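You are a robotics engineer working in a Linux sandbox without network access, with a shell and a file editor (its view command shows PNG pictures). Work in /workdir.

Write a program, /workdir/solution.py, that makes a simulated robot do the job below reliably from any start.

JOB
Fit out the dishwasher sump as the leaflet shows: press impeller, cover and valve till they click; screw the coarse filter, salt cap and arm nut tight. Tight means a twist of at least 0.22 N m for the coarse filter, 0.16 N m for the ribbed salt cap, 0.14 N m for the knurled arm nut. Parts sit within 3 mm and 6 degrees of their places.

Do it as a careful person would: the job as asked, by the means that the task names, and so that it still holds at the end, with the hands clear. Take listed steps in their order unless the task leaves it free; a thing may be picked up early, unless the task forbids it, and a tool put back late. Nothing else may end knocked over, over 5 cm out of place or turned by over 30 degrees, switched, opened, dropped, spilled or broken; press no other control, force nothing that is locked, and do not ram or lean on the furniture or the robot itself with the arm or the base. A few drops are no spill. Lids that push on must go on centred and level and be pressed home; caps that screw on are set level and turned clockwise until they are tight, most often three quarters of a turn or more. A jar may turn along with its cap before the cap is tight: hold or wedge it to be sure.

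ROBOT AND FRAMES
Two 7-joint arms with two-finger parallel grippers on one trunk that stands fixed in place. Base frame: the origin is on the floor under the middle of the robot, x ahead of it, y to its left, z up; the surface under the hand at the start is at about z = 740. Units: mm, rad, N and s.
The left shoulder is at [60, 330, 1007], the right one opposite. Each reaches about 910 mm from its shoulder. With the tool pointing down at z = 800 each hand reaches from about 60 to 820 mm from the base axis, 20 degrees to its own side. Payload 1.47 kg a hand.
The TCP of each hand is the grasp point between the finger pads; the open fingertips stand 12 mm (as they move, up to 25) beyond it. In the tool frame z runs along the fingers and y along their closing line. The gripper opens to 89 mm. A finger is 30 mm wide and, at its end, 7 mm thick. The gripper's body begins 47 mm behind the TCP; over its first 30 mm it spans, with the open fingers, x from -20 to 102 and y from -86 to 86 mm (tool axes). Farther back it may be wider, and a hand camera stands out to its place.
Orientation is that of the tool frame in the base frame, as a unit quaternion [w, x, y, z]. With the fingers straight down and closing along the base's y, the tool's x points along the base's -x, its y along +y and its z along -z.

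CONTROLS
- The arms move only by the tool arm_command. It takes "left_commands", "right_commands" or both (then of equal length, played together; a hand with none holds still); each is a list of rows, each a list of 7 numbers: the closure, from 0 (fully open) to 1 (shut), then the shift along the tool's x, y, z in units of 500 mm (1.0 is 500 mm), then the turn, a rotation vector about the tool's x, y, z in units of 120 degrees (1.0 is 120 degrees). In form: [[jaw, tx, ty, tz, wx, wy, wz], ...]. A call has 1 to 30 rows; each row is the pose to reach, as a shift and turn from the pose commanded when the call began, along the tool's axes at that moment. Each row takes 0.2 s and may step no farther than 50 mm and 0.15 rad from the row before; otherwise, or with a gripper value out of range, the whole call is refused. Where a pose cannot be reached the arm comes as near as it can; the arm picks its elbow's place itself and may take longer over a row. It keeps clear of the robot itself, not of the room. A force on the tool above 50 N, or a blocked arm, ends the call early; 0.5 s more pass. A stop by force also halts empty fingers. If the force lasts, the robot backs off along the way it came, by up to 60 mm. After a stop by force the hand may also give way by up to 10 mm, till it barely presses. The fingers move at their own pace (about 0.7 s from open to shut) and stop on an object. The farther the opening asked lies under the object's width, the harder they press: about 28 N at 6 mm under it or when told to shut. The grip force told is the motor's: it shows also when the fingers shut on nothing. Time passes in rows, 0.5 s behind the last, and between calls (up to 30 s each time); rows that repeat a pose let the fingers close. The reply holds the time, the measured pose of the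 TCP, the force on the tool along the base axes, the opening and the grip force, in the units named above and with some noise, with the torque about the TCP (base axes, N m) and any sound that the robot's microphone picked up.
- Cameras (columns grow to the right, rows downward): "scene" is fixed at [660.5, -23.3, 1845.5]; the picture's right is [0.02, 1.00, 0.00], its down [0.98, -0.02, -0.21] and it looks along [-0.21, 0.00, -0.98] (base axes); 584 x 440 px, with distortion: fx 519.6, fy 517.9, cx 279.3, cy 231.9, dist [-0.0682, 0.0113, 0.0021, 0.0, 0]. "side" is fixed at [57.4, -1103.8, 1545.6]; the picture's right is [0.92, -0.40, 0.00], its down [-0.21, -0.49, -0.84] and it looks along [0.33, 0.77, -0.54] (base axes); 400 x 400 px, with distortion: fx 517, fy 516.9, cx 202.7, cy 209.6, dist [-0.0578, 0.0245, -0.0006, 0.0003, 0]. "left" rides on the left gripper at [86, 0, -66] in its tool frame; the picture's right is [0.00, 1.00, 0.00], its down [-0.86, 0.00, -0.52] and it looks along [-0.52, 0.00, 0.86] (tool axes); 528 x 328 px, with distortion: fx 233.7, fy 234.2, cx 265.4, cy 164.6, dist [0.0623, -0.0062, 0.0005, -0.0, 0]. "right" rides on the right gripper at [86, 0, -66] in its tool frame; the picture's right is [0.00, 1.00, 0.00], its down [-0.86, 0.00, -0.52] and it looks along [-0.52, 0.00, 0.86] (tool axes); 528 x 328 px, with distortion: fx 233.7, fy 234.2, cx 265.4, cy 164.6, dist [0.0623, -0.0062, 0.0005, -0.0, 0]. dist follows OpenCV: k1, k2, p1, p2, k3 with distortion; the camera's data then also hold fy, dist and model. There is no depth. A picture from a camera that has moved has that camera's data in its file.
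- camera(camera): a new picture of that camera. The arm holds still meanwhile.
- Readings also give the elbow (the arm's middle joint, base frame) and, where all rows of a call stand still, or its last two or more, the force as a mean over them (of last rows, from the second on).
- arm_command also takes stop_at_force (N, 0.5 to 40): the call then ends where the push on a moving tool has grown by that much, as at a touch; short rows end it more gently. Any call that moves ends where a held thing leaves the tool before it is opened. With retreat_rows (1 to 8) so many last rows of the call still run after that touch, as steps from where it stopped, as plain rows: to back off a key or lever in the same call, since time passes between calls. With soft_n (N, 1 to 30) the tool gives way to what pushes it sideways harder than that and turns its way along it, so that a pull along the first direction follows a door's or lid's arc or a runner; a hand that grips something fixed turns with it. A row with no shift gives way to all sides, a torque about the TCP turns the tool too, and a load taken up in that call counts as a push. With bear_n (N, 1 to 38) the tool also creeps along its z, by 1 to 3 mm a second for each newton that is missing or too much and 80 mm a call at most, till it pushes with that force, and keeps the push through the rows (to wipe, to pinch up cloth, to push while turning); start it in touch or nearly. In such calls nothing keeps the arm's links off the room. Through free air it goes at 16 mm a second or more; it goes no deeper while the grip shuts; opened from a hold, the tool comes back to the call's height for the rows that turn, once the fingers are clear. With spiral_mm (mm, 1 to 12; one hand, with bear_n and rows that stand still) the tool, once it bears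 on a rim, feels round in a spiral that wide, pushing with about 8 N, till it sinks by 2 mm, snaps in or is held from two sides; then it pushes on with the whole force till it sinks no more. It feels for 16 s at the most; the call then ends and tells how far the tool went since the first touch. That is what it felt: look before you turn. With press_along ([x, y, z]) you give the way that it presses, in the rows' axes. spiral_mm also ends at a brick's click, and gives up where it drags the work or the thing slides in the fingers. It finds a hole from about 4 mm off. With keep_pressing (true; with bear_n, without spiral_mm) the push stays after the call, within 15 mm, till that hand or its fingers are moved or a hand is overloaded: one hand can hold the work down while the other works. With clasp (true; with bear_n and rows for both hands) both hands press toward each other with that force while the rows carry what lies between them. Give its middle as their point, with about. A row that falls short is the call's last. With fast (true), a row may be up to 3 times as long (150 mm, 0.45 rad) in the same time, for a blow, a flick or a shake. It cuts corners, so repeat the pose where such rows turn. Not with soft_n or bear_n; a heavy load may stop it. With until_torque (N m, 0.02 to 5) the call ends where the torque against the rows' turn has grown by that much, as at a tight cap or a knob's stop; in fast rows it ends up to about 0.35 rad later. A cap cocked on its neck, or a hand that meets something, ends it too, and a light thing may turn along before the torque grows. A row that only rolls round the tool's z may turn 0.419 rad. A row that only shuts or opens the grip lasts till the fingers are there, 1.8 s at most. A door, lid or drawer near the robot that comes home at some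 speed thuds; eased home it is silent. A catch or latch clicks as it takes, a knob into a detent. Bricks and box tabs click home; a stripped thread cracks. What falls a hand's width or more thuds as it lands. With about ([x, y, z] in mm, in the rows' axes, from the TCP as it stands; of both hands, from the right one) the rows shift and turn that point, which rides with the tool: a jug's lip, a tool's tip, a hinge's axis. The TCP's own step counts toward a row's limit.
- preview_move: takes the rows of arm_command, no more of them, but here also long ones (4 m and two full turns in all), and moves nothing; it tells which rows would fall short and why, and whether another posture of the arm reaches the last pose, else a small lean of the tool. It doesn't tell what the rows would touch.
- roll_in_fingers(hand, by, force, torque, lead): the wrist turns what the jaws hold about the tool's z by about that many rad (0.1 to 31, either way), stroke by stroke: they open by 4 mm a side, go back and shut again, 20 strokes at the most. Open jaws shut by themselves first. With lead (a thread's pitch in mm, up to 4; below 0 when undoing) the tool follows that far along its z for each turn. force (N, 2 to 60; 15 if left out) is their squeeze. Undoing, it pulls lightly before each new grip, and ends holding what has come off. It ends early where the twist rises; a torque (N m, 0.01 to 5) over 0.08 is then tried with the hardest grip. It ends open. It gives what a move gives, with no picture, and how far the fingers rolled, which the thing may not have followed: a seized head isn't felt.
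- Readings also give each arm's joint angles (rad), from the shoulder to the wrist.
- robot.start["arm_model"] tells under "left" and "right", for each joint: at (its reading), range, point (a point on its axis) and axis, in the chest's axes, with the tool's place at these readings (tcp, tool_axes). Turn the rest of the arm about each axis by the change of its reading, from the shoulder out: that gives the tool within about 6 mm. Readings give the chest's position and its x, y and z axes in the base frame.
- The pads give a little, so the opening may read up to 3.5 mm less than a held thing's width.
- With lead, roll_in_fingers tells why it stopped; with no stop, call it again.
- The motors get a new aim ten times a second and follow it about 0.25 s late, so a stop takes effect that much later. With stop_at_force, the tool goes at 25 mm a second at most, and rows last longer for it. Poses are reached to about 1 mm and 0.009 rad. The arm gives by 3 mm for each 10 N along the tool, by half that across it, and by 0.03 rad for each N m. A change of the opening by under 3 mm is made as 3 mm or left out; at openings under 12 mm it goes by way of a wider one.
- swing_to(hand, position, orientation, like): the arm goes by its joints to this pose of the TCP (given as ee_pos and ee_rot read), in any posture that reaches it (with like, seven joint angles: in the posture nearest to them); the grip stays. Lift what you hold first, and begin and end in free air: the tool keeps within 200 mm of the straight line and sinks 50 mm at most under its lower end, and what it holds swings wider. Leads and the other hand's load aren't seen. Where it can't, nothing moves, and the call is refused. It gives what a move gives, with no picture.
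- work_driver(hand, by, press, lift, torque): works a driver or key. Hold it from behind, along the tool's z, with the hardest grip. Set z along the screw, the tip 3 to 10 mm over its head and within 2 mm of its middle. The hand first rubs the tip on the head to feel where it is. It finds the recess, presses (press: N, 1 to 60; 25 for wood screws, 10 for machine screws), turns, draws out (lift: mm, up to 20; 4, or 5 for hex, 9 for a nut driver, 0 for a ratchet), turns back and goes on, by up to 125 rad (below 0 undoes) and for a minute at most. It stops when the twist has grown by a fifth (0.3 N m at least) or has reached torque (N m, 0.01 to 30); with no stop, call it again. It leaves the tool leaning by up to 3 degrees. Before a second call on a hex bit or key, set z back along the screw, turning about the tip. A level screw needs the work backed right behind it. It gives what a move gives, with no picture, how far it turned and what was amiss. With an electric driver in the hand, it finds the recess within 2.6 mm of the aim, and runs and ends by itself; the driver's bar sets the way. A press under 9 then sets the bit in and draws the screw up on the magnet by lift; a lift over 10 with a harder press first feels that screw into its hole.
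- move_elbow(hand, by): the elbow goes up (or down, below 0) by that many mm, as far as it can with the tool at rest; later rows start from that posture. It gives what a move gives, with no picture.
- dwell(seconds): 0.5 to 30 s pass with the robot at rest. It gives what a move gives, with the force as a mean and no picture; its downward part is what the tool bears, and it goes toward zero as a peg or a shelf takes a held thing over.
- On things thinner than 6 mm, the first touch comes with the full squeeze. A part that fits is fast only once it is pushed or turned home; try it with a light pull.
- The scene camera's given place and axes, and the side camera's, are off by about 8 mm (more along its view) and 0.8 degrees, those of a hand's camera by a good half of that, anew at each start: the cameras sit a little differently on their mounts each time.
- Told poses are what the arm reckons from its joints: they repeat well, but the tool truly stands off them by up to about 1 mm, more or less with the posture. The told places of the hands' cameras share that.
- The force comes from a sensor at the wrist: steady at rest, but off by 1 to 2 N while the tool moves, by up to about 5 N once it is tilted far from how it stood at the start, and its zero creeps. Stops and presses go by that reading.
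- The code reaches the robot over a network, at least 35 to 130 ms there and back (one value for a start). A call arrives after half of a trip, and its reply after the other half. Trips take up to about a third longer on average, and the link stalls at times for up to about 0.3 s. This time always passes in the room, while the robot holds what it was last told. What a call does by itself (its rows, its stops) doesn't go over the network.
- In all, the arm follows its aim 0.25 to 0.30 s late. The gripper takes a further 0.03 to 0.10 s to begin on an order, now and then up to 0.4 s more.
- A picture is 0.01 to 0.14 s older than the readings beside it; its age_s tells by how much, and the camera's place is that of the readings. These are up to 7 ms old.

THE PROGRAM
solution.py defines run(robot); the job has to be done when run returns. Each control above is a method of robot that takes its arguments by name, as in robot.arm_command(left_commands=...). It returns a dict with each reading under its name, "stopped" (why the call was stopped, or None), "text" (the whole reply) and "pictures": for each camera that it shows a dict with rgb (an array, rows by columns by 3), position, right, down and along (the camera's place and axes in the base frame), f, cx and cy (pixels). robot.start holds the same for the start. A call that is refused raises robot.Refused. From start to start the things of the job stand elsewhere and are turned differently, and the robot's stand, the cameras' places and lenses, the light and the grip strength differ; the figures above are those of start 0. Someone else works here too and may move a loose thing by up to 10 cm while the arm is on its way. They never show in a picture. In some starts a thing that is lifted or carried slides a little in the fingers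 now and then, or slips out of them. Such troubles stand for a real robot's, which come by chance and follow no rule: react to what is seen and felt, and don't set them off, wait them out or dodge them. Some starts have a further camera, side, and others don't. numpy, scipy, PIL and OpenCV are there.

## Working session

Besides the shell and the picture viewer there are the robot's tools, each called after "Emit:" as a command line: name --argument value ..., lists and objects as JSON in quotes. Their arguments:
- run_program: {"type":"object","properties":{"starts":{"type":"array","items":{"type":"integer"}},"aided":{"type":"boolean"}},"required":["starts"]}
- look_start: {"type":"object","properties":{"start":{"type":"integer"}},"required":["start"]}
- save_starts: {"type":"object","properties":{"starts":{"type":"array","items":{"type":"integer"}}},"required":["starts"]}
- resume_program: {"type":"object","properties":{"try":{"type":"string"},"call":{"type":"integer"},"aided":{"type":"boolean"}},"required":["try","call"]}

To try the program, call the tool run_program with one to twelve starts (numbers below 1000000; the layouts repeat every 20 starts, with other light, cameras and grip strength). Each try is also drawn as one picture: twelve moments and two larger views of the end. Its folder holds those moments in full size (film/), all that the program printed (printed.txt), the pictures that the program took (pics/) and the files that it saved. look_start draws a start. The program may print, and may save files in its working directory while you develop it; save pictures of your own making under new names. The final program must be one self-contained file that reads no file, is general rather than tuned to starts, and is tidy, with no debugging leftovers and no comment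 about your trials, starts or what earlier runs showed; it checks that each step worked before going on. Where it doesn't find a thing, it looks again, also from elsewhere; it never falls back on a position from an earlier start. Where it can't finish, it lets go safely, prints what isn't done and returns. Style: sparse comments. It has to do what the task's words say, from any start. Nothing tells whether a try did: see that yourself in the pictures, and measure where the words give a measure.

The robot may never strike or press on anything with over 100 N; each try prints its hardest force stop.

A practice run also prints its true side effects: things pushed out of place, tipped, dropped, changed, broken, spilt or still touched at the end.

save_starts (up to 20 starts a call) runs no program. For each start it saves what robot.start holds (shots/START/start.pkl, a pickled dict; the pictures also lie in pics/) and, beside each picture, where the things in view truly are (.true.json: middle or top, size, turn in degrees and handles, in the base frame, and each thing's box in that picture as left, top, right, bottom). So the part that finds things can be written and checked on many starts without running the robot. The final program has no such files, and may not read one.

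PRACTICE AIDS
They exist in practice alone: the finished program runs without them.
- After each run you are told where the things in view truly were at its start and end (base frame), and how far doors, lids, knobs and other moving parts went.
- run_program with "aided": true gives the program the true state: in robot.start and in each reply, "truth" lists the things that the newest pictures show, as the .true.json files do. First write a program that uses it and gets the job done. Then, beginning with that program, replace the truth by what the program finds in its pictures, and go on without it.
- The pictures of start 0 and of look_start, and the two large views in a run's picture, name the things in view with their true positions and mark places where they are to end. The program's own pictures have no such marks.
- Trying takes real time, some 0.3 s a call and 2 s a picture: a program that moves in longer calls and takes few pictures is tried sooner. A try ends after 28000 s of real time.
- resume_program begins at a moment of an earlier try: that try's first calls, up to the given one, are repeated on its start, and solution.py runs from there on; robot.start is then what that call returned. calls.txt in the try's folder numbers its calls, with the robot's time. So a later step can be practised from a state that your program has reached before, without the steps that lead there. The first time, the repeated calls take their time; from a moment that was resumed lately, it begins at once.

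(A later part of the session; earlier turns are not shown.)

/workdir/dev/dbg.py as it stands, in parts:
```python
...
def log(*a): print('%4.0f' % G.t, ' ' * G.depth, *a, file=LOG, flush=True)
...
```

Emit:
run_program --starts '[108,109,110,111,112,113,114,115,116,117,118,119]' --aided true

```text
start 108: the program ran to its end; ended at 740 s after 340 calls; force stops 0; side effects: none; picture: runs/018_start108/film.png
truly, at the start (base frame, mm): micro filter middle [463.0, 135.0, 785.0], turned -90.0 degrees; flat filter middle [598.0, 180.0, 781.0], turned -90.0 degrees; seal ring middle [453.0, -265.0, 764.0], turned -90.0 degrees; bearing ring middle [538.0, -265.0, 765.0], turned -90.0 degrees; short spray arm middle [538.0, -440.0, 769.0], turned 0.0 degrees; thrust washer middle [538.0, -345.0, 764.0], turned -90.0 degrees; pump impeller middle [628.0, 305.0, 774.0], turned -90.0 degrees; pump cover middle [543.0, 305.0, 773.0], turned -90.0 degrees; check valve middle [463.0, 305.0, 776.0], turned -90.0 degrees; coarse filter middle [463.0, 225.0, 790.0], turned -90.0 degrees; ribbed salt cap middle [453.0, -355.0, 771.0], turned -90.0 degrees; knurled arm nut middle [613.0, -305.0, 771.0], turned -90.0 degrees; sump housing middle [538.0, -76.0, 823.0], turned -90.0 degrees; sump kit board middle [538.0, -65.0, 755.0], turned -90.0 degrees
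truly, at the end (base frame, mm): micro filter middle [505.0, 0.0, 801.0], turned -86.0 degrees; flat filter middle [505.0, 0.0, 823.0], turned -90.0 degrees; seal ring middle [492.0, -157.0, 814.0], turned -97.0 degrees; bearing ring middle [550.0, -95.0, 849.0], turned -87.0 degrees; short spray arm middle [550.0, -95.0, 860.0], turned 90.0 degrees; thrust washer middle [550.0, -94.0, 869.0], turned -93.0 degrees; pump impeller middle [589.0, 25.0, 817.0], turned -88.0 degrees; pump cover middle [589.0, 25.0, 823.0], turned -87.0 degrees; check valve middle [591.0, -35.0, 811.0], turned -91.0 degrees; coarse filter middle [505.0, -1.0, 817.0], turned 110.0 degrees; ribbed salt cap middle [492.0, -157.0, 826.0], turned -88.0 degrees; knurled arm nut middle [550.0, -95.0, 881.0], turned -97.0 degrees; sump housing middle [538.0, -76.0, 823.0], turned -90.0 degrees; sump kit board middle [538.0, -65.0, 755.0], turned -90.0 degrees; sump leaflet middle [849.0, -107.0, 873.0], turned -81.0 degrees
undone 0 []

start 109: the program ran to its end; ended at 776 s after 372 calls; force stops 0; side effects: none; picture: runs/018_start109/film.png
truly, at the start (base frame, mm): micro filter middle [413.0, 185.0, 785.0], turned -90.0 degrees; flat filter middle [548.0, 230.0, 781.0], turned -90.0 degrees; seal ring middle [403.0, -215.0, 764.0], turned -90.0 degrees; bearing ring middle [488.0, -215.0, 765.0], turned -90.0 degrees; short spray arm middle [488.0, -390.0, 769.0], turned 0.0 degrees; thrust washer middle [488.0, -295.0, 764.0], turned -90.0 degrees; pump impeller middle [578.0, 355.0, 774.0], turned -90.0 degrees; pump cover middle [493.0, 355.0, 773.0], turned -90.0 degrees; check valve middle [413.0, 355.0, 776.0], turned -90.0 degrees; coarse filter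 middle [413.0, 275.0, 790.0], turned -90.0 degrees; ribbed salt cap middle [403.0, -305.0, 771.0], turned -90.0 degrees; knurled arm nut middle [563.0, -255.0, 771.0], turned -90.0 degrees; sump housing middle [488.0, -26.0, 823.0], turned -90.0 degrees; sump kit board middle [488.0, -15.0, 755.0], turned -90.0 degrees; sump leaflet middle [818.0, -87.0, 873.0], turned -87.0 degrees
truly, at the end (base frame, mm): micro filter middle [456.0, 50.0, 801.0], turned -89.0 degrees; flat filter middle [456.0, 51.0, 823.0], turned -90.0 degrees; seal ring middle [442.0, -106.0, 814.0], turned -92.0 degrees; bearing ring middle [499.0, -44.0, 849.0], turned -91.0 degrees; short spray arm middle [499.0, -45.0, 860.0], turned 88.0 degrees; thrust washer middle [499.0, -45.0, 869.0], turned -92.0 degrees; pump impeller middle [539.0, 75.0, 817.0], turned -92.0 degrees; pump cover middle [539.0, 75.0, 823.0], turned -62.0 degrees; check valve middle [541.0, 15.0, 811.0], turned -95.0 degrees; coarse filter middle [455.0, 50.0, 817.0], turned 111.0 degrees; ribbed salt cap middle [441.0, -106.0, 826.0], turned -89.0 degrees; knurled arm nut middle [500.0, -44.0, 881.0], turned -90.0 degrees; sump housing middle [488.0, -25.0, 823.0], turned -90.0 degrees; sump kit board middle [488.0, -15.0, 755.0], turned -90.0 degrees; sump leaflet middle [818.0, -87.0, 873.0], turned -87.0 degrees
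the fingers missed the check valve.
undone 0 []

start 110: the program ran to its end; ended at 1814 s after 500 calls; force stops 0; side effects: none; picture: runs/018_start110/film.png
truly, at the start (base frame, mm): micro filter middle [513.0, 135.0, 785.0], turned -90.0 degrees; flat filter middle [648.0, 180.0, 781.0], turned -90.0 degrees; seal ring middle [503.0, -265.0, 764.0], turned -90.0 degrees; bearing ring middle [588.0, -265.0, 765.0], turned -90.0 degrees; short spray arm middle [588.0, -440.0, 769.0], turned 0.0 degrees; thrust washer middle [588.0, -345.0, 764.0], turned -90.0 degrees; pump impeller middle [678.0, 305.0, 774.0], turned -90.0 degrees; pump cover middle [593.0, 305.0, 773.0], turned -90.0 degrees; check valve middle [513.0, 305.0, 776.0], turned -90.0 degrees; coarse filter middle [513.0, 225.0, 790.0], turned -90.0 degrees; ribbed salt cap middle [503.0, -355.0, 771.0], turned -90.0 degrees; knurled arm nut middle [663.0, -305.0, 771.0], turned -90.0 degrees; sump housing middle [588.0, -76.0, 823.0], turned -90.0 degrees; sump kit board middle [588.0, -65.0, 755.0], turned -90.0 degrees
truly, at the end (base frame, mm): micro filter middle [547.0, 5.0, 801.0], turned -90.0 degrees; flat filter middle [547.0, 4.0, 823.0], turned -88.0 degrees; seal ring middle [540.0, -152.0, 814.0], turned -82.0 degrees; bearing ring middle [588.0, -265.0, 765.0], turned -90.0 degrees; short spray arm middle [588.0, -440.0, 769.0], turned 0.0 degrees; thrust washer middle [588.0, -345.0, 764.0], turned -90.0 degrees; pump impeller middle [630.0, 33.0, 817.0], turned -84.0 degrees; pump cover middle [630.0, 33.0, 823.0], turned -83.0 degrees; check valve middle [634.0, -27.0, 811.0], turned -102.0 degrees; coarse filter middle [540.0, 1.0, 840.0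], turned 115.0 degrees; ribbed salt cap middle [539.0, -152.0, 826.0], turned -92.0 degrees; knurled arm nut middle [663.0, -305.0, 771.0], turned -90.0 degrees; sump housing middle [583.0, -69.0, 823.0], turned -88.0 degrees; sump kit board middle [588.0, -65.0, 755.0], turned -90.0 degrees; sump leaflet middle [929.0, -139.0, 873.0], turned -80.0 degrees
the seal ring does not sit right.
the seal ring does not sit right.
the seal ring does not sit right.
the seal ring does not sit right.
the coarse filter is not where it was.
the right hand met something.
the coarse filter is not to be seen.
the coarse filter is not to be seen.
the coarse filter is not to be seen.
the coarse filter is not to be seen.
undone 5 ['coarse filter']

start 111: the program ran to its end; ended at 742 s after 337 calls; force stops 0; side effects: none; picture: runs/018_start111/film.png
truly, at the start (base frame, mm): micro filter middle [463.0, 185.0, 785.0], turned -90.0 degrees; flat filter middle [598.0, 230.0, 781.0], turned -90.0 degrees; seal ring middle [453.0, -215.0, 764.0], turned -90.0 degrees; bearing ring middle [538.0, -215.0, 765.0], turned -90.0 degrees; short spray arm middle [538.0, -390.0, 769.0], turned 0.0 degrees; thrust washer middle [538.0, -295.0, 764.0], turned -90.0 degrees; pump impeller middle [628.0, 355.0, 774.0], turned -90.0 degrees; pump cover middle [543.0, 355.0, 773.0], turned -90.0 degrees; check valve middle [463.0, 355.0, 776.0], turned -90.0 degrees; coarse filter middle [463.0, 275.0, 790.0], turned -90.0 degrees; ribbed salt cap middle [453.0, -305.0, 771.0], turned -90.0 degrees; knurled arm nut middle [613.0, -255.0, 771.0], turned -90.0 degrees; sump housing middle [538.0, -26.0, 823.0], turned -90.0 degrees; sump kit board middle [538.0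, -15.0, 755.0], turned -90.0 degrees
truly, at the end (base frame, mm): micro filter middle [503.0, 50.0, 801.0], turned -88.0 degrees; flat filter middle [503.0, 50.0, 823.0], turned -90.0 degrees; seal ring middle [492.0, -106.0, 814.0], turned -92.0 degrees; bearing ring middle [548.0, -43.0, 849.0], turned -88.0 degrees; short spray arm middle [548.0, -44.0, 860.0], turned -89.0 degrees; thrust washer middle [548.0, -44.0, 869.0], turned -95.0 degrees; pump impeller middle [587.0, 76.0, 817.0], turned -88.0 degrees; pump cover middle [587.0, 76.0, 823.0], turned -89.0 degrees; check valve middle [589.0, 16.0, 811.0], turned -95.0 degrees; coarse filter middle [503.0, 50.0, 817.0], turned 115.0 degrees; ribbed salt cap middle [491.0, -106.0, 826.0], turned -81.0 degrees; knurled arm nut middle [548.0, -44.0, 881.0], turned -88.0 degrees; sump housing middle [536.0, -25.0, 823.0], turned -90.0 degrees; sump kit board middle [538.0, -15.0, 755.0], turned -90.0 degrees; sump leaflet middle [843.0, -89.0, 873.0], turned -87.0 degrees
undone 0 []

start 112: the program ran to its end; ended at 744 s after 327 calls; force stops 0; side effects: none; picture: runs/018_start112/film.png
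truly, at the start (base frame, mm): micro filter middle [513.0, 185.0, 785.0], turned -90.0 degrees; flat filter middle [648.0, 230.0, 781.0], turned -90.0 degrees; seal ring middle [503.0, -215.0, 764.0], turned -90.0 degrees; bearing ring middle [588.0, -215.0, 765.0], turned -90.0 degrees; short spray arm middle [588.0, -390.0, 769.0], turned 0.0 degrees; thrust washer middle [588.0, -295.0, 764.0], turned -90.0 degrees; pump impeller middle [678.0, 355.0, 774.0], turned -90.0 degrees; pump cover middle [593.0, 355.0, 773.0], turned -90.0 degrees; check valve middle [513.0, 355.0, 776.0], turned -90.0 degrees; coarse filter middle [513.0, 275.0, 790.0], turned -90.0 degrees; ribbed salt cap middle [503.0, -305.0, 771.0], turned -90.0 degrees; knurled arm nut middle [663.0, -255.0, 771.0], turned -90.0 degrees; sump housing middle [588.0, -26.0, 823.0], turned -90.0 degrees; sump kit board middle [588.0, -15.0, 755.0], turned -90.0 degrees
truly, at the end (base frame, mm): micro filter middle [554.0, 49.0, 801.0], turned -102.0 degrees; flat filter middle [555.0, 49.0, 823.0], turned -90.0 degrees; seal ring middle [542.0, -108.0, 814.0], turned -95.0 degrees; bearing ring middle [600.0, -45.0, 849.0], turned -88.0 degrees; short spray arm middle [600.0, -46.0, 860.0], turned 90.0 degrees; thrust washer middle [600.0, -45.0, 869.0], turned -96.0 degrees; pump impeller middle [639.0, 75.0, 817.0], turned -85.0 degrees; pump cover middle [639.0, 75.0, 823.0], turned -85.0 degrees; check valve middle [641.0, 15.0, 811.0], turned -101.0 degrees; coarse filter middle [555.0, 49.0, 817.0], turned 117.0 degrees; ribbed salt cap middle [542.0, -107.0, 826.0], turned -78.0 degrees; knurled arm nut middle [600.0, -45.0, 881.0], turned -84.0 degrees; sump housing middle [588.0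, -26.0, 823.0], turned -90.0 degrees; sump kit board middle [588.0, -15.0, 755.0], turned -90.0 degrees; sump leaflet middle [912.0, 55.0, 873.0], turned -83.0 degrees
undone 0 []

start 113: the program ran to its end; ended at 748 s after 325 calls; force stops 0; side effects: none; picture: runs/018_start113/film.png
truly, at the start (base frame, mm): micro filter middle [463.0, 185.0, 785.0], turned -90.0 degrees; flat filter middle [598.0, 230.0, 781.0], turned -90.0 degrees; seal ring middle [453.0, -215.0, 764.0], turned -90.0 degrees; bearing ring middle [538.0, -215.0, 765.0], turned -90.0 degrees; short spray arm middle [538.0, -390.0, 769.0], turned 0.0 degrees; thrust washer middle [538.0, -295.0, 764.0], turned -90.0 degrees; pump impeller middle [628.0, 355.0, 774.0], turned -90.0 degrees; pump cover middle [543.0, 355.0, 773.0], turned -90.0 degrees; check valve middle [463.0, 355.0, 776.0], turned -90.0 degrees; coarse filter middle [463.0, 275.0, 790.0], turned -90.0 degrees; ribbed salt cap middle [453.0, -305.0, 771.0], turned -90.0 degrees; knurled arm nut middle [613.0, -255.0, 771.0], turned -90.0 degrees; sump housing middle [538.0, -26.0, 823.0], turned -90.0 degrees; sump kit board middle [538.0, -15.0, 755.0], turned -90.0 degrees; sump leaflet middle [851.0, -121.0, 873.0], turned -94.0 degrees
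truly, at the end (base frame, mm): micro filter middle [504.0, 49.0, 801.0], turned -84.0 degrees; flat filter middle [505.0, 50.0, 823.0], turned -90.0 degrees; seal ring middle [493.0, -106.0, 814.0], turned -109.0 degrees; bearing ring middle [550.0, -45.0, 849.0], turned -91.0 degrees; short spray arm middle [550.0, -45.0, 860.0], turned 89.0 degrees; thrust washer middle [550.0, -45.0, 869.0], turned -92.0 degrees; pump impeller middle [589.0, 75.0, 817.0], turned -88.0 degrees; pump cover middle [589.0, 75.0, 823.0], turned -88.0 degrees; check valve middle [591.0, 15.0, 811.0], turned -92.0 degrees; coarse filter middle [505.0, 49.0, 817.0], turned 115.0 degrees; ribbed salt cap middle [492.0, -107.0, 826.0], turned -90.0 degrees; knurled arm nut middle [550.0, -45.0, 881.0], turned -81.0 degrees; sump housing middle [538.0, -26.0, 823.0], turned -90.0 degrees; sump kit board middle [538.0, -15.0, 755.0], turned -90.0 degrees; sump leaflet middle [851.0, -121.0, 873.0], turned -94.0 degrees
undone 0 []

start 114: the program ran to its end; ended at 770 s after 349 calls; force stops 0; side effects: none; picture: runs/018_start114/film.png
truly, at the start (base frame, mm): micro filter middle [463.0, 235.0, 785.0], turned -90.0 degrees; flat filter middle [598.0, 280.0, 781.0], turned -90.0 degrees; seal ring middle [453.0, -165.0, 764.0], turned -90.0 degrees; bearing ring middle [538.0, -165.0, 765.0], turned -90.0 degrees; short spray arm middle [538.0, -340.0, 769.0], turned 0.0 degrees; thrust washer middle [538.0, -245.0, 764.0], turned -90.0 degrees; pump impeller middle [628.0, 405.0, 774.0], turned -90.0 degrees; pump cover middle [543.0, 405.0, 773.0], turned -90.0 degrees; check valve middle [463.0, 405.0, 776.0], turned -90.0 degrees; coarse filter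 middle [463.0, 325.0, 790.0], turned -90.0 degrees; ribbed salt cap middle [453.0, -255.0, 771.0], turned -90.0 degrees; knurled arm nut middle [613.0, -205.0, 771.0], turned -90.0 degrees; sump housing middle [538.0, 24.0, 823.0], turned -90.0 degrees; sump kit board middle [538.0, 35.0, 755.0], turned -90.0 degrees
truly, at the end (base frame, mm): micro filter middle [504.0, 101.0, 801.0], turned -88.0 degrees; flat filter middle [504.0, 100.0, 823.0], turned -90.0 degrees; seal ring middle [491.0, -57.0, 814.0], turned -96.0 degrees; bearing ring middle [549.0, 5.0, 849.0], turned -90.0 degrees; short spray arm middle [549.0, 6.0, 860.0], turned -90.0 degrees; thrust washer middle [549.0, 5.0, 869.0], turned -96.0 degrees; pump impeller middle [589.0, 125.0, 817.0], turned -88.0 degrees; pump cover middle [589.0, 125.0, 823.0], turned -46.0 degrees; check valve middle [590.0, 65.0, 811.0], turned -83.0 degrees; coarse filter middle [505.0, 99.0, 817.0], turned 120.0 degrees; ribbed salt cap middle [491.0, -57.0, 826.0], turned -82.0 degrees; knurled arm nut middle [549.0, 5.0, 881.0], turned -77.0 degrees; sump housing middle [537.0, 24.0, 823.0], turned -90.0 degrees; sump kit board middle [538.0, 35.0, 755.0], turned -90.0 degrees
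the controller broke the call off; the robot may have moved.
undone 0 []

start 115: the program ran to its end; ended at 793 s after 362 calls; force stops 0; side effects: none; picture: runs/018_start115/film.png
truly, at the start (base frame, mm): micro filter middle [463.0, 85.0, 785.0], turned -90.0 degrees; flat filter middle [598.0, 130.0, 781.0], turned -90.0 degrees; seal ring middle [453.0, -315.0, 764.0], turned -90.0 degrees; bearing ring middle [538.0, -315.0, 765.0], turned -90.0 degrees; short spray arm middle [538.0, -490.0, 769.0], turned 0.0 degrees; thrust washer middle [538.0, -395.0, 764.0], turned -90.0 degrees; pump impeller middle [628.0, 255.0, 774.0], turned -90.0 degrees; pump cover middle [543.0, 255.0, 773.0], turned -90.0 degrees; check valve middle [463.0, 255.0, 776.0], turned -90.0 degrees; coarse filter middle [463.0, 175.0, 790.0], turned -90.0 degrees; ribbed salt cap middle [453.0, -405.0, 771.0], turned -90.0 degrees; knurled arm nut middle [613.0, -355.0, 771.0], turned -90.0 degrees; sump housing middle [538.0, -126.0, 823.0], turned -90.0 degrees; sump kit board middle [538.0, -115.0, 755.0], turned -90.0 degrees
truly, at the end (base frame, mm): micro filter middle [505.0, -51.0, 801.0], turned -92.0 degrees; flat filter middle [505.0, -50.0, 823.0], turned -90.0 degrees; seal ring middle [492.0, -207.0, 814.0], turned -93.0 degrees; bearing ring middle [549.0, -145.0, 849.0], turned -87.0 degrees; short spray arm middle [549.0, -145.0, 860.0], turned 90.0 degrees; thrust washer middle [549.0, -145.0, 869.0], turned -93.0 degrees; pump impeller middle [589.0, -25.0, 817.0], turned -83.0 degrees; pump cover middle [589.0, -25.0, 823.0], turned -55.0 degrees; check valve middle [591.0, -85.0, 811.0], turned -88.0 degrees; coarse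 filter middle [505.0, -51.0, 817.0], turned 106.0 degrees; ribbed salt cap middle [491.0, -207.0, 826.0], turned -91.0 degrees; knurled arm nut middle [549.0, -145.0, 881.0], turned -92.0 degrees; sump housing middle [537.0, -126.0, 823.0], turned -90.0 degrees; sump kit board middle [538.0, -115.0, 755.0], turned -90.0 degrees; sump leaflet middle [847.0, -225.0, 873.0], turned -84.0 degrees
the controller broke the call off; the robot may have moved.
undone 0 []

start 116: the program ran to its end; ended at 733 s after 326 calls; force stops 0; side effects: none; picture: runs/018_start116/film.png
truly, at the start (base frame, mm): micro filter middle [463.0, 135.0, 785.0], turned -90.0 degrees; flat filter middle [598.0, 180.0, 781.0], turned -90.0 degrees; seal ring middle [453.0, -265.0, 764.0], turned -90.0 degrees; bearing ring middle [538.0, -265.0, 765.0], turned -90.0 degrees; short spray arm middle [538.0, -440.0, 769.0], turned 0.0 degrees; thrust washer middle [538.0, -345.0, 764.0], turned -90.0 degrees; pump impeller middle [628.0, 305.0, 774.0], turned -90.0 degrees; pump cover middle [543.0, 305.0, 773.0], turned -90.0 degrees; check valve middle [463.0, 305.0, 776.0], turned -90.0 degrees; coarse filter middle [463.0, 225.0, 790.0], turned -90.0 degrees; ribbed salt cap middle [453.0, -355.0, 771.0], turned -90.0 degrees; knurled arm nut middle [613.0, -305.0, 771.0], turned -90.0 degrees; sump housing middle [538.0, -76.0, 823.0], turned -90.0 degrees; sump kit board middle [538.0, -65.0, 755.0], turned -90.0 degrees
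truly, at the end (base frame, mm): micro filter middle [505.0, 0.0, 801.0], turned -93.0 degrees; flat filter middle [505.0, 0.0, 823.0], turned -90.0 degrees; seal ring middle [493.0, -157.0, 814.0], turned -94.0 degrees; bearing ring middle [550.0, -95.0, 849.0], turned -86.0 degrees; short spray arm middle [549.0, -95.0, 860.0], turned 89.0 degrees; thrust washer middle [550.0, -95.0, 869.0], turned -78.0 degrees; pump impeller middle [589.0, 25.0, 817.0], turned -88.0 degrees; pump cover middle [589.0, 25.0, 823.0], turned -87.0 degrees; check valve middle [591.0, -35.0, 811.0], turned -91.0 degrees; coarse filter middle [505.0, -1.0, 817.0], turned 110.0 degrees; ribbed salt cap middle [492.0, -157.0, 826.0], turned -89.0 degrees; knurled arm nut middle [550.0, -95.0, 881.0], turned -91.0 degrees; sump housing middle [538.0, -76.0, 823.0], turned -90.0 degrees; sump kit board middle [538.0, -65.0, 755.0], turned -90.0 degrees
undone 0 []

start 117: the program ran to its end; ended at 1010 s after 471 calls; force stops 0; side effects: none; picture: runs/018_start117/film.png
truly, at the start (base frame, mm): micro filter middle [363.0, 85.0, 785.0], turned -90.0 degrees; flat filter middle [498.0, 130.0, 781.0], turned -90.0 degrees; seal ring middle [353.0, -315.0, 764.0], turned -90.0 degrees; bearing ring middle [438.0, -315.0, 765.0], turned -90.0 degrees; short spray arm middle [438.0, -490.0, 769.0], turned 0.0 degrees; thrust washer middle [438.0, -395.0, 764.0], turned -90.0 degrees; pump impeller middle [528.0, 255.0, 774.0], turned -90.0 degrees; pump cover middle [443.0, 255.0, 773.0], turned -90.0 degrees; check valve middle [363.0, 255.0, 776.0], turned -90.0 degrees; coarse filter middle [363.0, 175.0, 790.0], turned -90.0 degrees; ribbed salt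 cap middle [353.0, -405.0, 771.0], turned -90.0 degrees; knurled arm nut middle [513.0, -355.0, 771.0], turned -90.0 degrees; sump housing middle [438.0, -126.0, 823.0], turned -90.0 degrees; sump kit board middle [438.0, -115.0, 755.0], turned -90.0 degrees
truly, at the end (base frame, mm): micro filter middle [407.0, -45.0, 801.0], turned -99.0 degrees; flat filter middle [407.0, -45.0, 823.0], turned -88.0 degrees; seal ring middle [398.0, -201.0, 814.0], turned -85.0 degrees; bearing ring middle [454.0, -138.0, 849.0], turned -97.0 degrees; short spray arm middle [455.0, -138.0, 860.0], turned -88.0 degrees; thrust washer middle [454.0, -138.0, 869.0], turned -86.0 degrees; pump impeller middle [490.0, -17.0, 817.0], turned -90.0 degrees; pump cover middle [490.0, -17.0, 823.0], turned -88.0 degrees; check valve middle [494.0, -77.0, 811.0], turned -86.0 degrees; coarse filter middle [407.0, -45.0, 817.0], turned 99.0 degrees; ribbed salt cap middle [398.0, -201.0, 826.0], turned -79.0 degrees; knurled arm nut middle [454.0, -138.0, 881.0], turned -85.0 degrees; sump housing middle [442.0, -119.0, 823.0], turned -88.0 degrees; sump kit board middle [438.0, -115.0, 755.0], turned -90.0 degrees; sump leaflet middle [764.0, -166.0, 873.0], turned -84.0 degrees
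the check valve does not go in.
the housing is not to be seen.
the housing is not to be seen.
undone 0 []

start 118: the program ran to its end; ended at 796 s after 355 calls; force stops 0; side effects: none; picture: runs/018_start118/film.png
truly, at the start (base frame, mm): micro filter middle [413.0, 235.0, 785.0], turned -90.0 degrees; flat filter middle [548.0, 280.0, 781.0], turned -90.0 degrees; seal ring middle [403.0, -165.0, 764.0], turned -90.0 degrees; bearing ring middle [488.0, -165.0, 765.0], turned -90.0 degrees; short spray arm middle [488.0, -340.0, 769.0], turned 0.0 degrees; thrust washer middle [488.0, -245.0, 764.0], turned -90.0 degrees; pump impeller middle [578.0, 405.0, 774.0], turned -90.0 degrees; pump cover middle [493.0, 405.0, 773.0], turned -90.0 degrees; check valve middle [413.0, 405.0, 776.0], turned -90.0 degrees; coarse filter middle [413.0, 325.0, 790.0], turned -90.0 degrees; ribbed salt cap middle [403.0, -255.0, 771.0], turned -90.0 degrees; knurled arm nut middle [563.0, -205.0, 771.0], turned -90.0 degrees; sump housing middle [488.0, 24.0, 823.0], turned -90.0 degrees; sump kit board middle [488.0, 35.0, 755.0], turned -90.0 degrees
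truly, at the end (base frame, mm): micro filter middle [454.0, 99.0, 801.0], turned -90.0 degrees; flat filter middle [454.0, 99.0, 823.0], turned -90.0 degrees; seal ring middle [441.0, -58.0, 814.0], turned -97.0 degrees; bearing ring middle [500.0, 5.0, 849.0], turned -90.0 degrees; short spray arm middle [500.0, 5.0, 860.0], turned 90.0 degrees; thrust washer middle [499.0, 5.0, 869.0], turned -93.0 degrees; pump impeller middle [538.0, 125.0, 817.0], turned -90.0 degrees; pump cover middle [538.0, 125.0, 823.0], turned 178.0 degrees; check valve middle [540.0, 65.0, 811.0], turned -100.0 degrees; coarse filter middle [454.0, 99.0, 817.0], turned 117.0 degrees; ribbed salt cap middle [441.0, -57.0, 826.0], turned -93.0 degrees; knurled arm nut middle [499.0, 5.0, 881.0], turned -92.0 degrees; sump housing middle [487.0, 24.0, 823.0], turned -90.0 degrees; sump kit board middle [488.0, 35.0, 755.0], turned -90.0 degrees
the controller broke the call off; the robot may have moved.
undone 0 []

start 119: the program ran to its end; ended at 768 s after 350 calls; force stops 0; side effects: none; picture: runs/018_start119/film.png
truly, at the start (base frame, mm): micro filter middle [413.0, 235.0, 785.0], turned -90.0 degrees; flat filter middle [548.0, 280.0, 781.0], turned -90.0 degrees; seal ring middle [403.0, -165.0, 764.0], turned -90.0 degrees; bearing ring middle [488.0, -165.0, 765.0], turned -90.0 degrees; short spray arm middle [488.0, -340.0, 769.0], turned 0.0 degrees; thrust washer middle [488.0, -245.0, 764.0], turned -90.0 degrees; pump impeller middle [578.0, 405.0, 774.0], turned -90.0 degrees; pump cover middle [493.0, 405.0, 773.0], turned -90.0 degrees; check valve middle [413.0, 405.0, 776.0], turned -90.0 degrees; coarse filter middle [413.0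, 325.0, 790.0], turned -90.0 degrees; ribbed salt cap middle [403.0, -255.0, 771.0], turned -90.0 degrees; knurled arm nut middle [563.0, -205.0, 771.0], turned -90.0 degrees; sump housing middle [488.0, 24.0, 823.0], turned -90.0 degrees; sump kit board middle [488.0, 35.0, 755.0], turned -90.0 degrees; sump leaflet middle [824.0, 20.0, 873.0], turned -77.0 degrees
truly, at the end (base frame, mm): micro filter middle [455.0, 99.0, 801.0], turned -90.0 degrees; flat filter middle [455.0, 100.0, 823.0], turned -90.0 degrees; seal ring middle [444.0, -57.0, 814.0], turned -97.0 degrees; bearing ring middle [501.0, 5.0, 849.0], turned -89.0 degrees; short spray arm middle [500.0, 5.0, 860.0], turned 90.0 degrees; thrust washer middle [501.0, 6.0, 869.0], turned -94.0 degrees; pump impeller middle [539.0, 125.0, 817.0], turned -95.0 degrees; pump cover middle [539.0, 125.0, 823.0], turned -166.0 degrees; check valve middle [541.0, 65.0, 811.0], turned -85.0 degrees; coarse filter middle [455.0, 99.0, 817.0], turned 116.0 degrees; ribbed salt cap middle [443.0, -57.0, 826.0], turned -93.0 degrees; knurled arm nut middle [500.0, 5.0, 881.0], turned -92.0 degrees; sump housing middle [488.0, 24.0, 823.0], turned -90.0 degrees; sump kit board middle [488.0, 35.0, 755.0], turned -90.0 degrees
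the controller broke the call off; the robot may have moved.
undone 0 []
```

```bash
cd /workdir/runs; cat > /tmp/c.sh <<'EOF'
# c.sh run start pattern count [exclude]
sed 's/  */ /g; s/\[ /[/g; s/ \]/]/g' /workdir/runs/$1_start$2/log.txt | awk "/$3/{f=1} f" | grep -v "${5:-fit seen}" | head -$4 | cut -c1-${6:-190}
EOF
chmod +x /tmp/c.sh; /tmp/c.sh 018 110 "> install seal" 48 "fit seen\|in_place\|< let_go\|> let_go"
```

```text
 197 > install seal ring@[-87.3 -199. -51.4] 0
 203 look 018_seal_ring TRUE [-86.3 -199.9 -50.] 0.0 tilt 0
 203 < locate r [-88.1 -199. 22.6] yaw -1.68 F [0.3 0.2 0.] Tz 0.00 w 20.0/0 seal ring@[-86.5 -200.2 -50.] 0 -> 
 208 < grip r [-64.3 -203.2 -24.2] yaw -1.69 F [0.1 0.5 -0.2] Tz 0.00 w 10.8/28 seal ring@[-86.5 -200.2 -50.] 0 -1.69 -> 
 211 look 019_seal_ring TRUE [-46.3 -91.9 38.] 0.0 tilt 3
 211 < follow_housing -> True deck [587.6 -64.5 812.] 0.1 true [588. -65.] 0.0
 211 < line_up r [-22.8 -96.9 66.1] yaw -1.75 F [0.1 0.5 -0.5] Tz 0.00 w 10.5/28 -> -0.00 hold [0.5 21.9 25.7]
 217 < nudge r [-29.3 -94.6 46.9] yaw -1.75 F [-2.2 -1. 8.9] Tz -0.02 w 10.5/28 [1. -0.2 -0.] 2 9 [0.2 0.7 -0.1] -> 
 217 < nudge r [-29.3 -94.6 46.9] yaw -1.75 F [-2.2 -1. 8.9] Tz -0.02 w 10.5/28 [-0. -0. -1.] 3 5 [0.2 0.7 -0.1] -> 
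 220 < nudge r [-28.7 -94.6 46.8] yaw -1.75 F [-2.6 0.3 5.1] Tz -0.06 w 10.5/28 [1. -0.2 -0.] 3 3 [0.2 0.7 -0.1] -> 
 220 < nudge r [-28.7 -94.6 46.8] yaw -1.75 F [-2.6 0.3 5.1] Tz -0.06 w 10.5/28 [-0. -0. -1.] 3 2 [0.2 0.7 -0.1] -> 
 221 < hook r [-28.9 -94.6 46.7] yaw -1.75 F [0.2 0.5 -0.2] Tz 0.00 w 19.5/0 seal ring@[-84.8 -200.7 -50.] 0 -1.75 -> 
 221 < insert r [-28.9 -94.6 46.7] yaw -1.75 F [0.2 0.5 -0.2] Tz 0.00 w 19.5/0 seal ring@[-45.8 -92.1 0.] -190 -> 
 223 look 020_seal_ring TRUE [-46.6 -91.5 -5.] -3.0 tilt 24
 223 < follow_housing -> True deck [587.6 -65.6 812.] 0.1 true [588. -65.] 0.0
 223 < sits seal ring@[-45.9 -92.1 0.] -190 -> False 
 227 look 021_seal_ring TRUE [-46.6 -90.4 -5.] -3.0 tilt 24
 227 < follow_housing -> True deck [587.8 -65.7 812.] 0.1 true [588. -65.] 0.0
 227 < sits seal ring@[-45.9 -92.1 0.] -190 -> False 
 227 X lay Trouble('the seal ring does not sit right')
 227 X install Trouble('the seal ring does not sit right')
 227 > install seal ring@[-45.9 -92.1 0.] -190
 227 > hunt seal ring@[-45.9 -92.1 0.] -190 [541.9 -157.8 812.]
 229 look 022_seal_ring TRUE [-46.8 -90.3 -5.] -3.0 tilt 24
 229 < follow_housing -> True deck [587.8 -65.6 812.] 0.0 true [588. -65.] 0.0
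 229 < sits seal ring -> False 
 235 look 023_seal_ring TRUE [-46.8 -90.4 -5.] -3.0 tilt 24
 235 < follow_housing -> True deck [587.9 -65.6 812.] 0.1 true [588. -65.] 0.0
 235 < sits seal ring -> False 
 235 < poses [,] seal ring [541.9 -157.8 812.] -> [seen [-46.7 -91.1 12.] score 0.86 (0.65 0.86 0.77) tilt 26.2 yaw -126.0, seen [-46.8 -91.1 12.] score 0.85 (0.67 0.85 0.75) tilt 26.3 yaw -
 235 < hunt seal ring@[-46.7 -91.1 12.] -126 [541.9 -157.8 812.] -> seen [-46.7 -91.1 12.] score 0.86 (0.65 0.86 0.77) tilt 26.2 yaw -126.0 
 235 > set_right seal ring@[-46.7 -91.1 12.] -126 seen [-46.7 -91.1 12.] score 0.86 (0.65 0.86 0.77) tilt 26.2 yaw -126.0
 235 > stroke_down r [-45.8 -92.1 139.3] yaw 1.54 F [0.2 0.8 -0.1] Tz 0.00 w 88.8/0 seal ring@[-46.7 -91.1 12.] -126 2.38
 250 < lower r [-25.7 -111.8 45.7] yaw 0.81 F [1.7 -1.6 3.3] Tz -0.01 w 0.0/23 858.26 3 -> 
 252 < drag r [-23.4 -114. 41.3] yaw 0.81 F [0.1 0.6 0.] Tz 0.00 w 0.0/23 [4. -3.8 -0.] 3 -> 
 255 < lower r [-22.8 -114.2 34.6] yaw 0.81 F [-1.4 0. 4.] Tz 0.02 w 0.0/22 840.26 4 -> 
 256 < stroke_down r [-23.1 -114.9 62.9] yaw 0.81 F [0.1 0.6 0.1] Tz -0.01 w 0.0/23 seal ring@[-45.9 -92.1 0.] -126 2.38 -> 
 256 < set_right seal ring@[-45.9 -92.1 0.] -126 seen [-46.7 -91.1 12.] score 0.86 (0.65 0.86 0.77) tilt 26.2 yaw -126.0 -> 
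 258 look 024_seal_ring TRUE [-44.9 -92.4 -5.] -5.0 tilt 24
 258 < follow_housing -> True deck [587.7 -65.5 812.] 0.1 true [588. -65.] 0.0
 258 < sits seal ring@[-45.8 -92.1 0.] -126 -> False 
 261 look 025_seal_ring TRUE [-44.7 -92.5 -5.] -5.0 tilt 24
 261 < follow_housing -> True deck [587.8 -65.5 812.] 0.1 true [588. -65.] 0.0
 261 < sits seal ring@[-45.8 -92.1 0.] -126 -> False 
 261 X lay Trouble('the seal ring does not sit right')
 261 X install Trouble('the seal ring does not sit right')
 261 > install seal ring@[-45.8 -92.1 0.] -126
 261 > hunt seal ring@[-45.8 -92.1 0.] -126 [542. -157.5 812.]
```

```bash
/tmp/c.sh 018 110 "> install coarse" 32 "fit seen\|in_place\|< let_go\|> let_go"
```

```text
 516 > install coarse filter@[-74.3 288.9 -50.8] 0
 521 look 041_coarse_filter TRUE [-74.7 290.7 -50.] 0.0 tilt 0
 521 < locate l [-74.3 288.5 75.4] yaw 1.57 F [0.1 0.4 0.1] Tz -0.01 w 24.0/0 coarse filter@[-74.1 290.2 -50.] -4 -> 
 527 < grip l [-73.9 290.4 17.1] yaw 1.50 F [-0.5 -0.2 0.] Tz -0.01 w 10.0/28 coarse filter@[-74.1 290.2 -50.] -4 1.51 -> 
 532 look 042_coarse_filter TRUE [-32.7 64.7 29.] 17.0 tilt 1
 532 < follow_housing -> True deck [588.6 -64.8 812.] 0.0 true [588. -65.] 0.0
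 532 < line_up l [-33. 63.6 102.1] yaw 1.86 F [0.2 -0.2 -0.3] Tz 0.00 w 10.0/28 -> 0.02 hold [-0.3 0.3 72.6]
 541 < lower l [-33.5 63.7 51.5] yaw 1.86 F [0.2 -0.4 4.2] Tz 0.00 w 10.0/28 863.12 5 -> 
 541 < insert l [-33.5 63.7 51.5] yaw 1.86 F [0.2 -0.4 4.2] Tz 0.00 w 10.0/28 coarse filter@[-33.1 64. -23.3] 17 -> 
 544 < release l [-34.2 64.3 51.] yaw 1.86 F [0.1 -0.2 0.] Tz 0.00 w 20.0/0 -> 
 546 look 043_coarse_filter TRUE [-33.6 63.8 -21.] 17.0 tilt 0
 546 X locate Trouble('the coarse filter is not where it was')
 546 X screw Trouble('the coarse filter is not where it was')
 546 X install Trouble('the coarse filter is not where it was')
 546 > install coarse filter@[-33.1 64. -23.3] 17
 546 > hunt coarse filter@[-33.1 64. -23.3] 17 [555.6 -0.8 788.7]
 554 look 044_coarse_filter TRUE [-33.6 63.8 -21.] 17.0 tilt 0
 554 < follow_housing -> True deck [587.3 -65.3 812.] -0.1 true [588. -65.] 0.0
 554 < hunt coarse filter@[-32.6 64.7 -21.4] 16 [555.6 -0.8 788.7] -> 
 557 look 045_coarse_filter TRUE [-32.3 64.3 -21.] 17.0 tilt 0
 557 < locate r [-33.1 64.7 104.7] yaw -1.28 F [0.5 0.5 0.1] Tz 0.00 w 23.5/0 coarse filter@[-32.9 64.2 -20.8] 14 -> 
 562 < grip r [-32.1 64.1 46.9] yaw -1.33 F [3. 0.8 0.1] Tz -0.04 w 10.0/28 coarse filter@[-32.9 64.2 -20.8] 14 -1.33 -> 
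 572 ! r [-29.5 68. 87.7] yaw 1.80 F [0.9 0.9 -0.3] Tz -0.02 w 10.0/28 ["stopped in row 1 (right hand): the force on the tool changed by as much as was asked; the commanded pose now lies on 
 574 X wind_back Trouble('the right hand met something')
 574 X screw Trouble('the right hand met something')
 574 X install Trouble('the right hand met something')
 576 > install coarse filter@[-32.9 64.2 -20.8] 14
 576 > hunt coarse filter@[-32.9 64.2 -20.8] 14 [558.2 3. 919.1]
 588 look 046_coarse_filter TRUE [-47.3 66.3 -16.] 205.0 tilt 42
 588 < follow_housing -> True deck [583. -58.1 812.] 362.2 true [583. -58.] 2.0
 594 look 047_coarse_filter TRUE [-43. 59.1 -16.] 205.0 tilt 42
 594 < follow_housing -> True deck [583. -58.1 812.] 362.2 true [583. -58.] 2.0
```

```bash
/tmp/c.sh 018 110 " 261 > hunt" 200 "fit seen\|in_place\|< let_go\|> let_go\|follow\|sits\|poses\|set_right\|hunt\|install\|X lay\|< stroke" 150 | head -36; for s in 114 115 118 119; do grep -B3 -A1 -m1 "broke" /workdir/runs/018_start$s/log.txt | sed 's/  */ /g; s/\[ /[/g; s/ \]/]/g' | cut -c1-200; done
```

```text
 264 look 026_seal_ring TRUE [-44.8 -92.5 -5.] -5.0 tilt 24
 270 look 027_seal_ring TRUE [-44.8 -92.4 -5.] -5.0 tilt 24
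 270 > stroke_down r [-46. -91.9 139.8] yaw 1.54 F [0.1 0.6 -0.5] Tz 0.00 w 88.5/0 seal ring@[-45.5 -92.9 10.9] 47 -0.87
 286 < lower r [-62.5 -72.5 46.8] yaw 0.71 F [-0.6 0.4 2.5] Tz 0.00 w 0.0/23 858.26 3 -> 
 288 < drag r [-66.9 -68.6 42.1] yaw 0.71 F [0.5 0.5 0.] Tz 0.00 w 0.0/23 [-3.5 4.2 -0.] 3 -> 
 292 < lower r [-65.8 -68.2 34.7] yaw 0.71 F [0.3 -0.2 5.2] Tz 0.01 w 0.0/23 840.26 4 -> 
 295 look 028_seal_ring TRUE [-46.9 -90.7 -5.] -7.0 tilt 24
 299 look 029_seal_ring TRUE [-46.9 -90.4 -5.] -7.0 tilt 24
 301 look 030_seal_ring TRUE [-46.9 -90.5 -5.] -7.0 tilt 24
 307 look 031_seal_ring TRUE [-46.6 -90.2 -5.] -7.0 tilt 24
 307 > stroke_down r [-46.6 -92.1 140.1] yaw 1.54 F [0.7 0.7 -0.2] Tz 0.00 w 88.8/0 seal ring@[-46.7 -91.1 11.9] -137 2.36
 321 < lower r [-26.2 -111.4 46.2] yaw 0.79 F [0.9 -1.1 2.9] Tz 0.01 w 0.0/19 858.26 3 -> 
 323 < drag r [-23.2 -114.3 41.3] yaw 0.79 F [0.4 0.7 -0.3] Tz 0.00 w 0.0/18 [3.9 -3.9 -0.] 3 -> 
 326 < lower r [-22.9 -114.6 34.7] yaw 0.79 F [-1.5 0.2 4.] Tz 0.01 w 0.0/19 840.26 4 -> 
 329 look 032_seal_ring TRUE [-43.7 -92.5 -4.] -8.0 tilt 27
 332 look 033_seal_ring TRUE [-43.8 -92.4 -4.] -8.0 tilt 27
 335 look 034_seal_ring TRUE [-43.7 -92.3 -4.] -8.0 tilt 27
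 341 look 035_seal_ring TRUE [-43.7 -92.3 -4.] -8.0 tilt 27
 341 > stroke_down r [-45.9 -92.6 140.3] yaw 1.53 F [0.7 0.7 -0.1] Tz 0.02 w 88.8/0 seal ring@[-45.1 -93.1 12.5] 48 -0.57
 354 < lower r [-67.3 -78. 42.4] yaw 1.00 F [-1.5 0.1 4.3] Tz 0.01 w 0.0/23 858.26 3 -> 
 357 < drag r [-71.9 -75.3 34.8] yaw 1.00 F [-0.5 -0.6 2.6] Tz -0.01 w 0.0/22 [-4.6 3. -0.] 3 -> 
 359 < lower r [-71.9 -75.2 34.7] yaw 1.00 F [0. -1. 3.8] Tz -0.01 w 0.0/23 840.26 4 -> 
 363 look 036_seal_ring TRUE [-45.9 -91.7 0.] 6.0 tilt 0
 363 < lay r [-46.5 -91.9 73.8] yaw 1.00 F [0.6 1. -0.2] Tz 0.03 w 0.0/23 seal ring@[-45.9 -92.1 0.] 48 -> 
 372 look 037_flat_filter TRUE [60. 245.4 -42.] 0.0 tilt 0
 372 < locate l [61. 245.3 50.5] yaw 1.57 F [-0.3 0. 0.] Tz -0.01 w 80.8/0 flat filter@[60.7 245.5 -42.] 0 -> 
 380 < grip l [61.1 245.3 -18.1] yaw 1.58 F [-0.6 0.1 0.3] Tz -0.01 w 66.8/28 flat filter@[60.7 245.5 -42.] 0 1.58 -> 
 384 look 038_flat_filter TRUE [-34. 64.4 32.] 0.0 tilt 0
 384 < line_up l [-34.4 63. 56.5] yaw 1.57 F [0. 0. -0.4] Tz 0.00 w 66.8/28 -> -0.00 hold [0.2 0.6 23.9]
 390 < lower l [-33.7 63.6 31.3] yaw 1.58 F [-0.2 0.4 4.2] Tz 0.00 w 66.8/28 835.86 4 -> 
 397 < lower l [-33.2 63.5 23.9] yaw 1.58 F [-0.4 0.4 3.3] Tz 0.01 w 66.8/28 835.86 4 -> 
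 403 < wiggle l [-33. 62.7 23.] yaw 1.58 F [-3.2 0.5 6.4] Tz 0.06 w 66.8/28 1.20 6 -> 
 403 < ease_in l [-33. 62.7 23.] yaw 1.58 F [-3.2 0.5 6.4] Tz 0.06 w 66.8/28 [555.2 -1. 850.9] 835.86 -> 
 403 < insert l [-33. 62.7 23.] yaw 1.58 F [-3.2 0.5 6.4] Tz 0.06 w 66.8/28 flat filter@[-33.4 63.8 0.] 1 -> 
 405 < release l [-33.4 64. 22.7] yaw 1.58 F [-0.3 -0.3 0.] Tz -0.01 w 76.8/0 -> 
 413 < lower l [-32.6 15.5 45.9] yaw 1.70 F [-1.4 0.4 5.6] Tz 0.00 w 0.0/22 858.26 -> 
 309 < line_up r [-43.3 -91.4 68.8] yaw -1.53 F [-0.5 0.2 0.] Tz -0.01 w 54.0/28 -> 0.00 hold [0.3 0.1 28.3]
 316 < lower r [-44.8 -92. 39.2] yaw -1.53 F [-2.2 -0.9 4.] Tz 0.01 w 54.0/27 851.26 5 -> 
 316 < insert r [-44.8 -92. 39.2] yaw -1.53 F [-2.2 -0.9 4.] Tz 0.01 w 54.0/27 ribbed salt cap@[-45.1 -92.4 5.] -178 -> 
 316 X screw Refused('the controller broke the call off; the robot may have moved')
 316 X install Refused('the controller broke the call off; the robot may have moved')
 341 < line_up r [-44.2 -93.1 68.4] yaw -1.55 F [0.5 -0.3 -1.] Tz 0.01 w 54.1/27 -> -0.00 hold [-0.2 -0.2 28.3]
 346 < lower r [-45.7 -92.1 39.1] yaw -1.55 F [-2.8 0.4 6.1] Tz 0.02 w 54.1/28 851.26 5 -> 
 346 < insert r [-45.7 -92.1 39.1] yaw -1.55 F [-2.8 0.4 6.1] Tz 0.02 w 54.1/28 ribbed salt cap@[-45.6 -92.2 5.] -179 -> 
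 346 X screw Refused('the controller broke the call off; the robot may have moved')
 346 X install Refused('the controller broke the call off; the robot may have moved')
 332 < line_up r [-46.9 -89.6 67.1] yaw -1.73 F [0.1 -0.1 -0.2] Tz 0.02 w 54.0/28 -> -0.00 hold [0.2 -0.4 28.2]
 340 < lower r [-46.9 -91.5 39.] yaw -1.73 F [-1.6 -1.4 4.5] Tz 0.02 w 54.0/28 851.16 5 -> 
 340 < insert r [-46.9 -91.5 39.] yaw -1.73 F [-1.6 -1.4 4.5] Tz 0.02 w 54.0/28 ribbed salt cap@[-46. -92. 5.] -189 -> 
 340 X screw Refused('the controller broke the call off; the robot may have moved')
 340 X install Refused('the controller broke the call off; the robot may have moved')
 321 < line_up r [-45.3 -93.5 67.8] yaw -1.73 F [0.1 -0.4 -0.7] Tz 0.00 w 53.9/28 -> 0.00 hold [0.6 0.7 28.6]
 325 < lower r [-46. -91.6 39.4] yaw -1.73 F [-4.4 -3.5 5.4] Tz 0.00 w 53.9/28 851.56 5 -> 
 325 < insert r [-46. -91.6 39.4] yaw -1.73 F [-4.4 -3.5 5.4] Tz 0.00 w 53.9/28 ribbed salt cap@[-46.6 -91.7 5.] -190 -> 
 325 X screw Refused('the controller broke the call off; the robot may have moved')
 325 X install Refused('the controller broke the call off; the robot may have moved')
```

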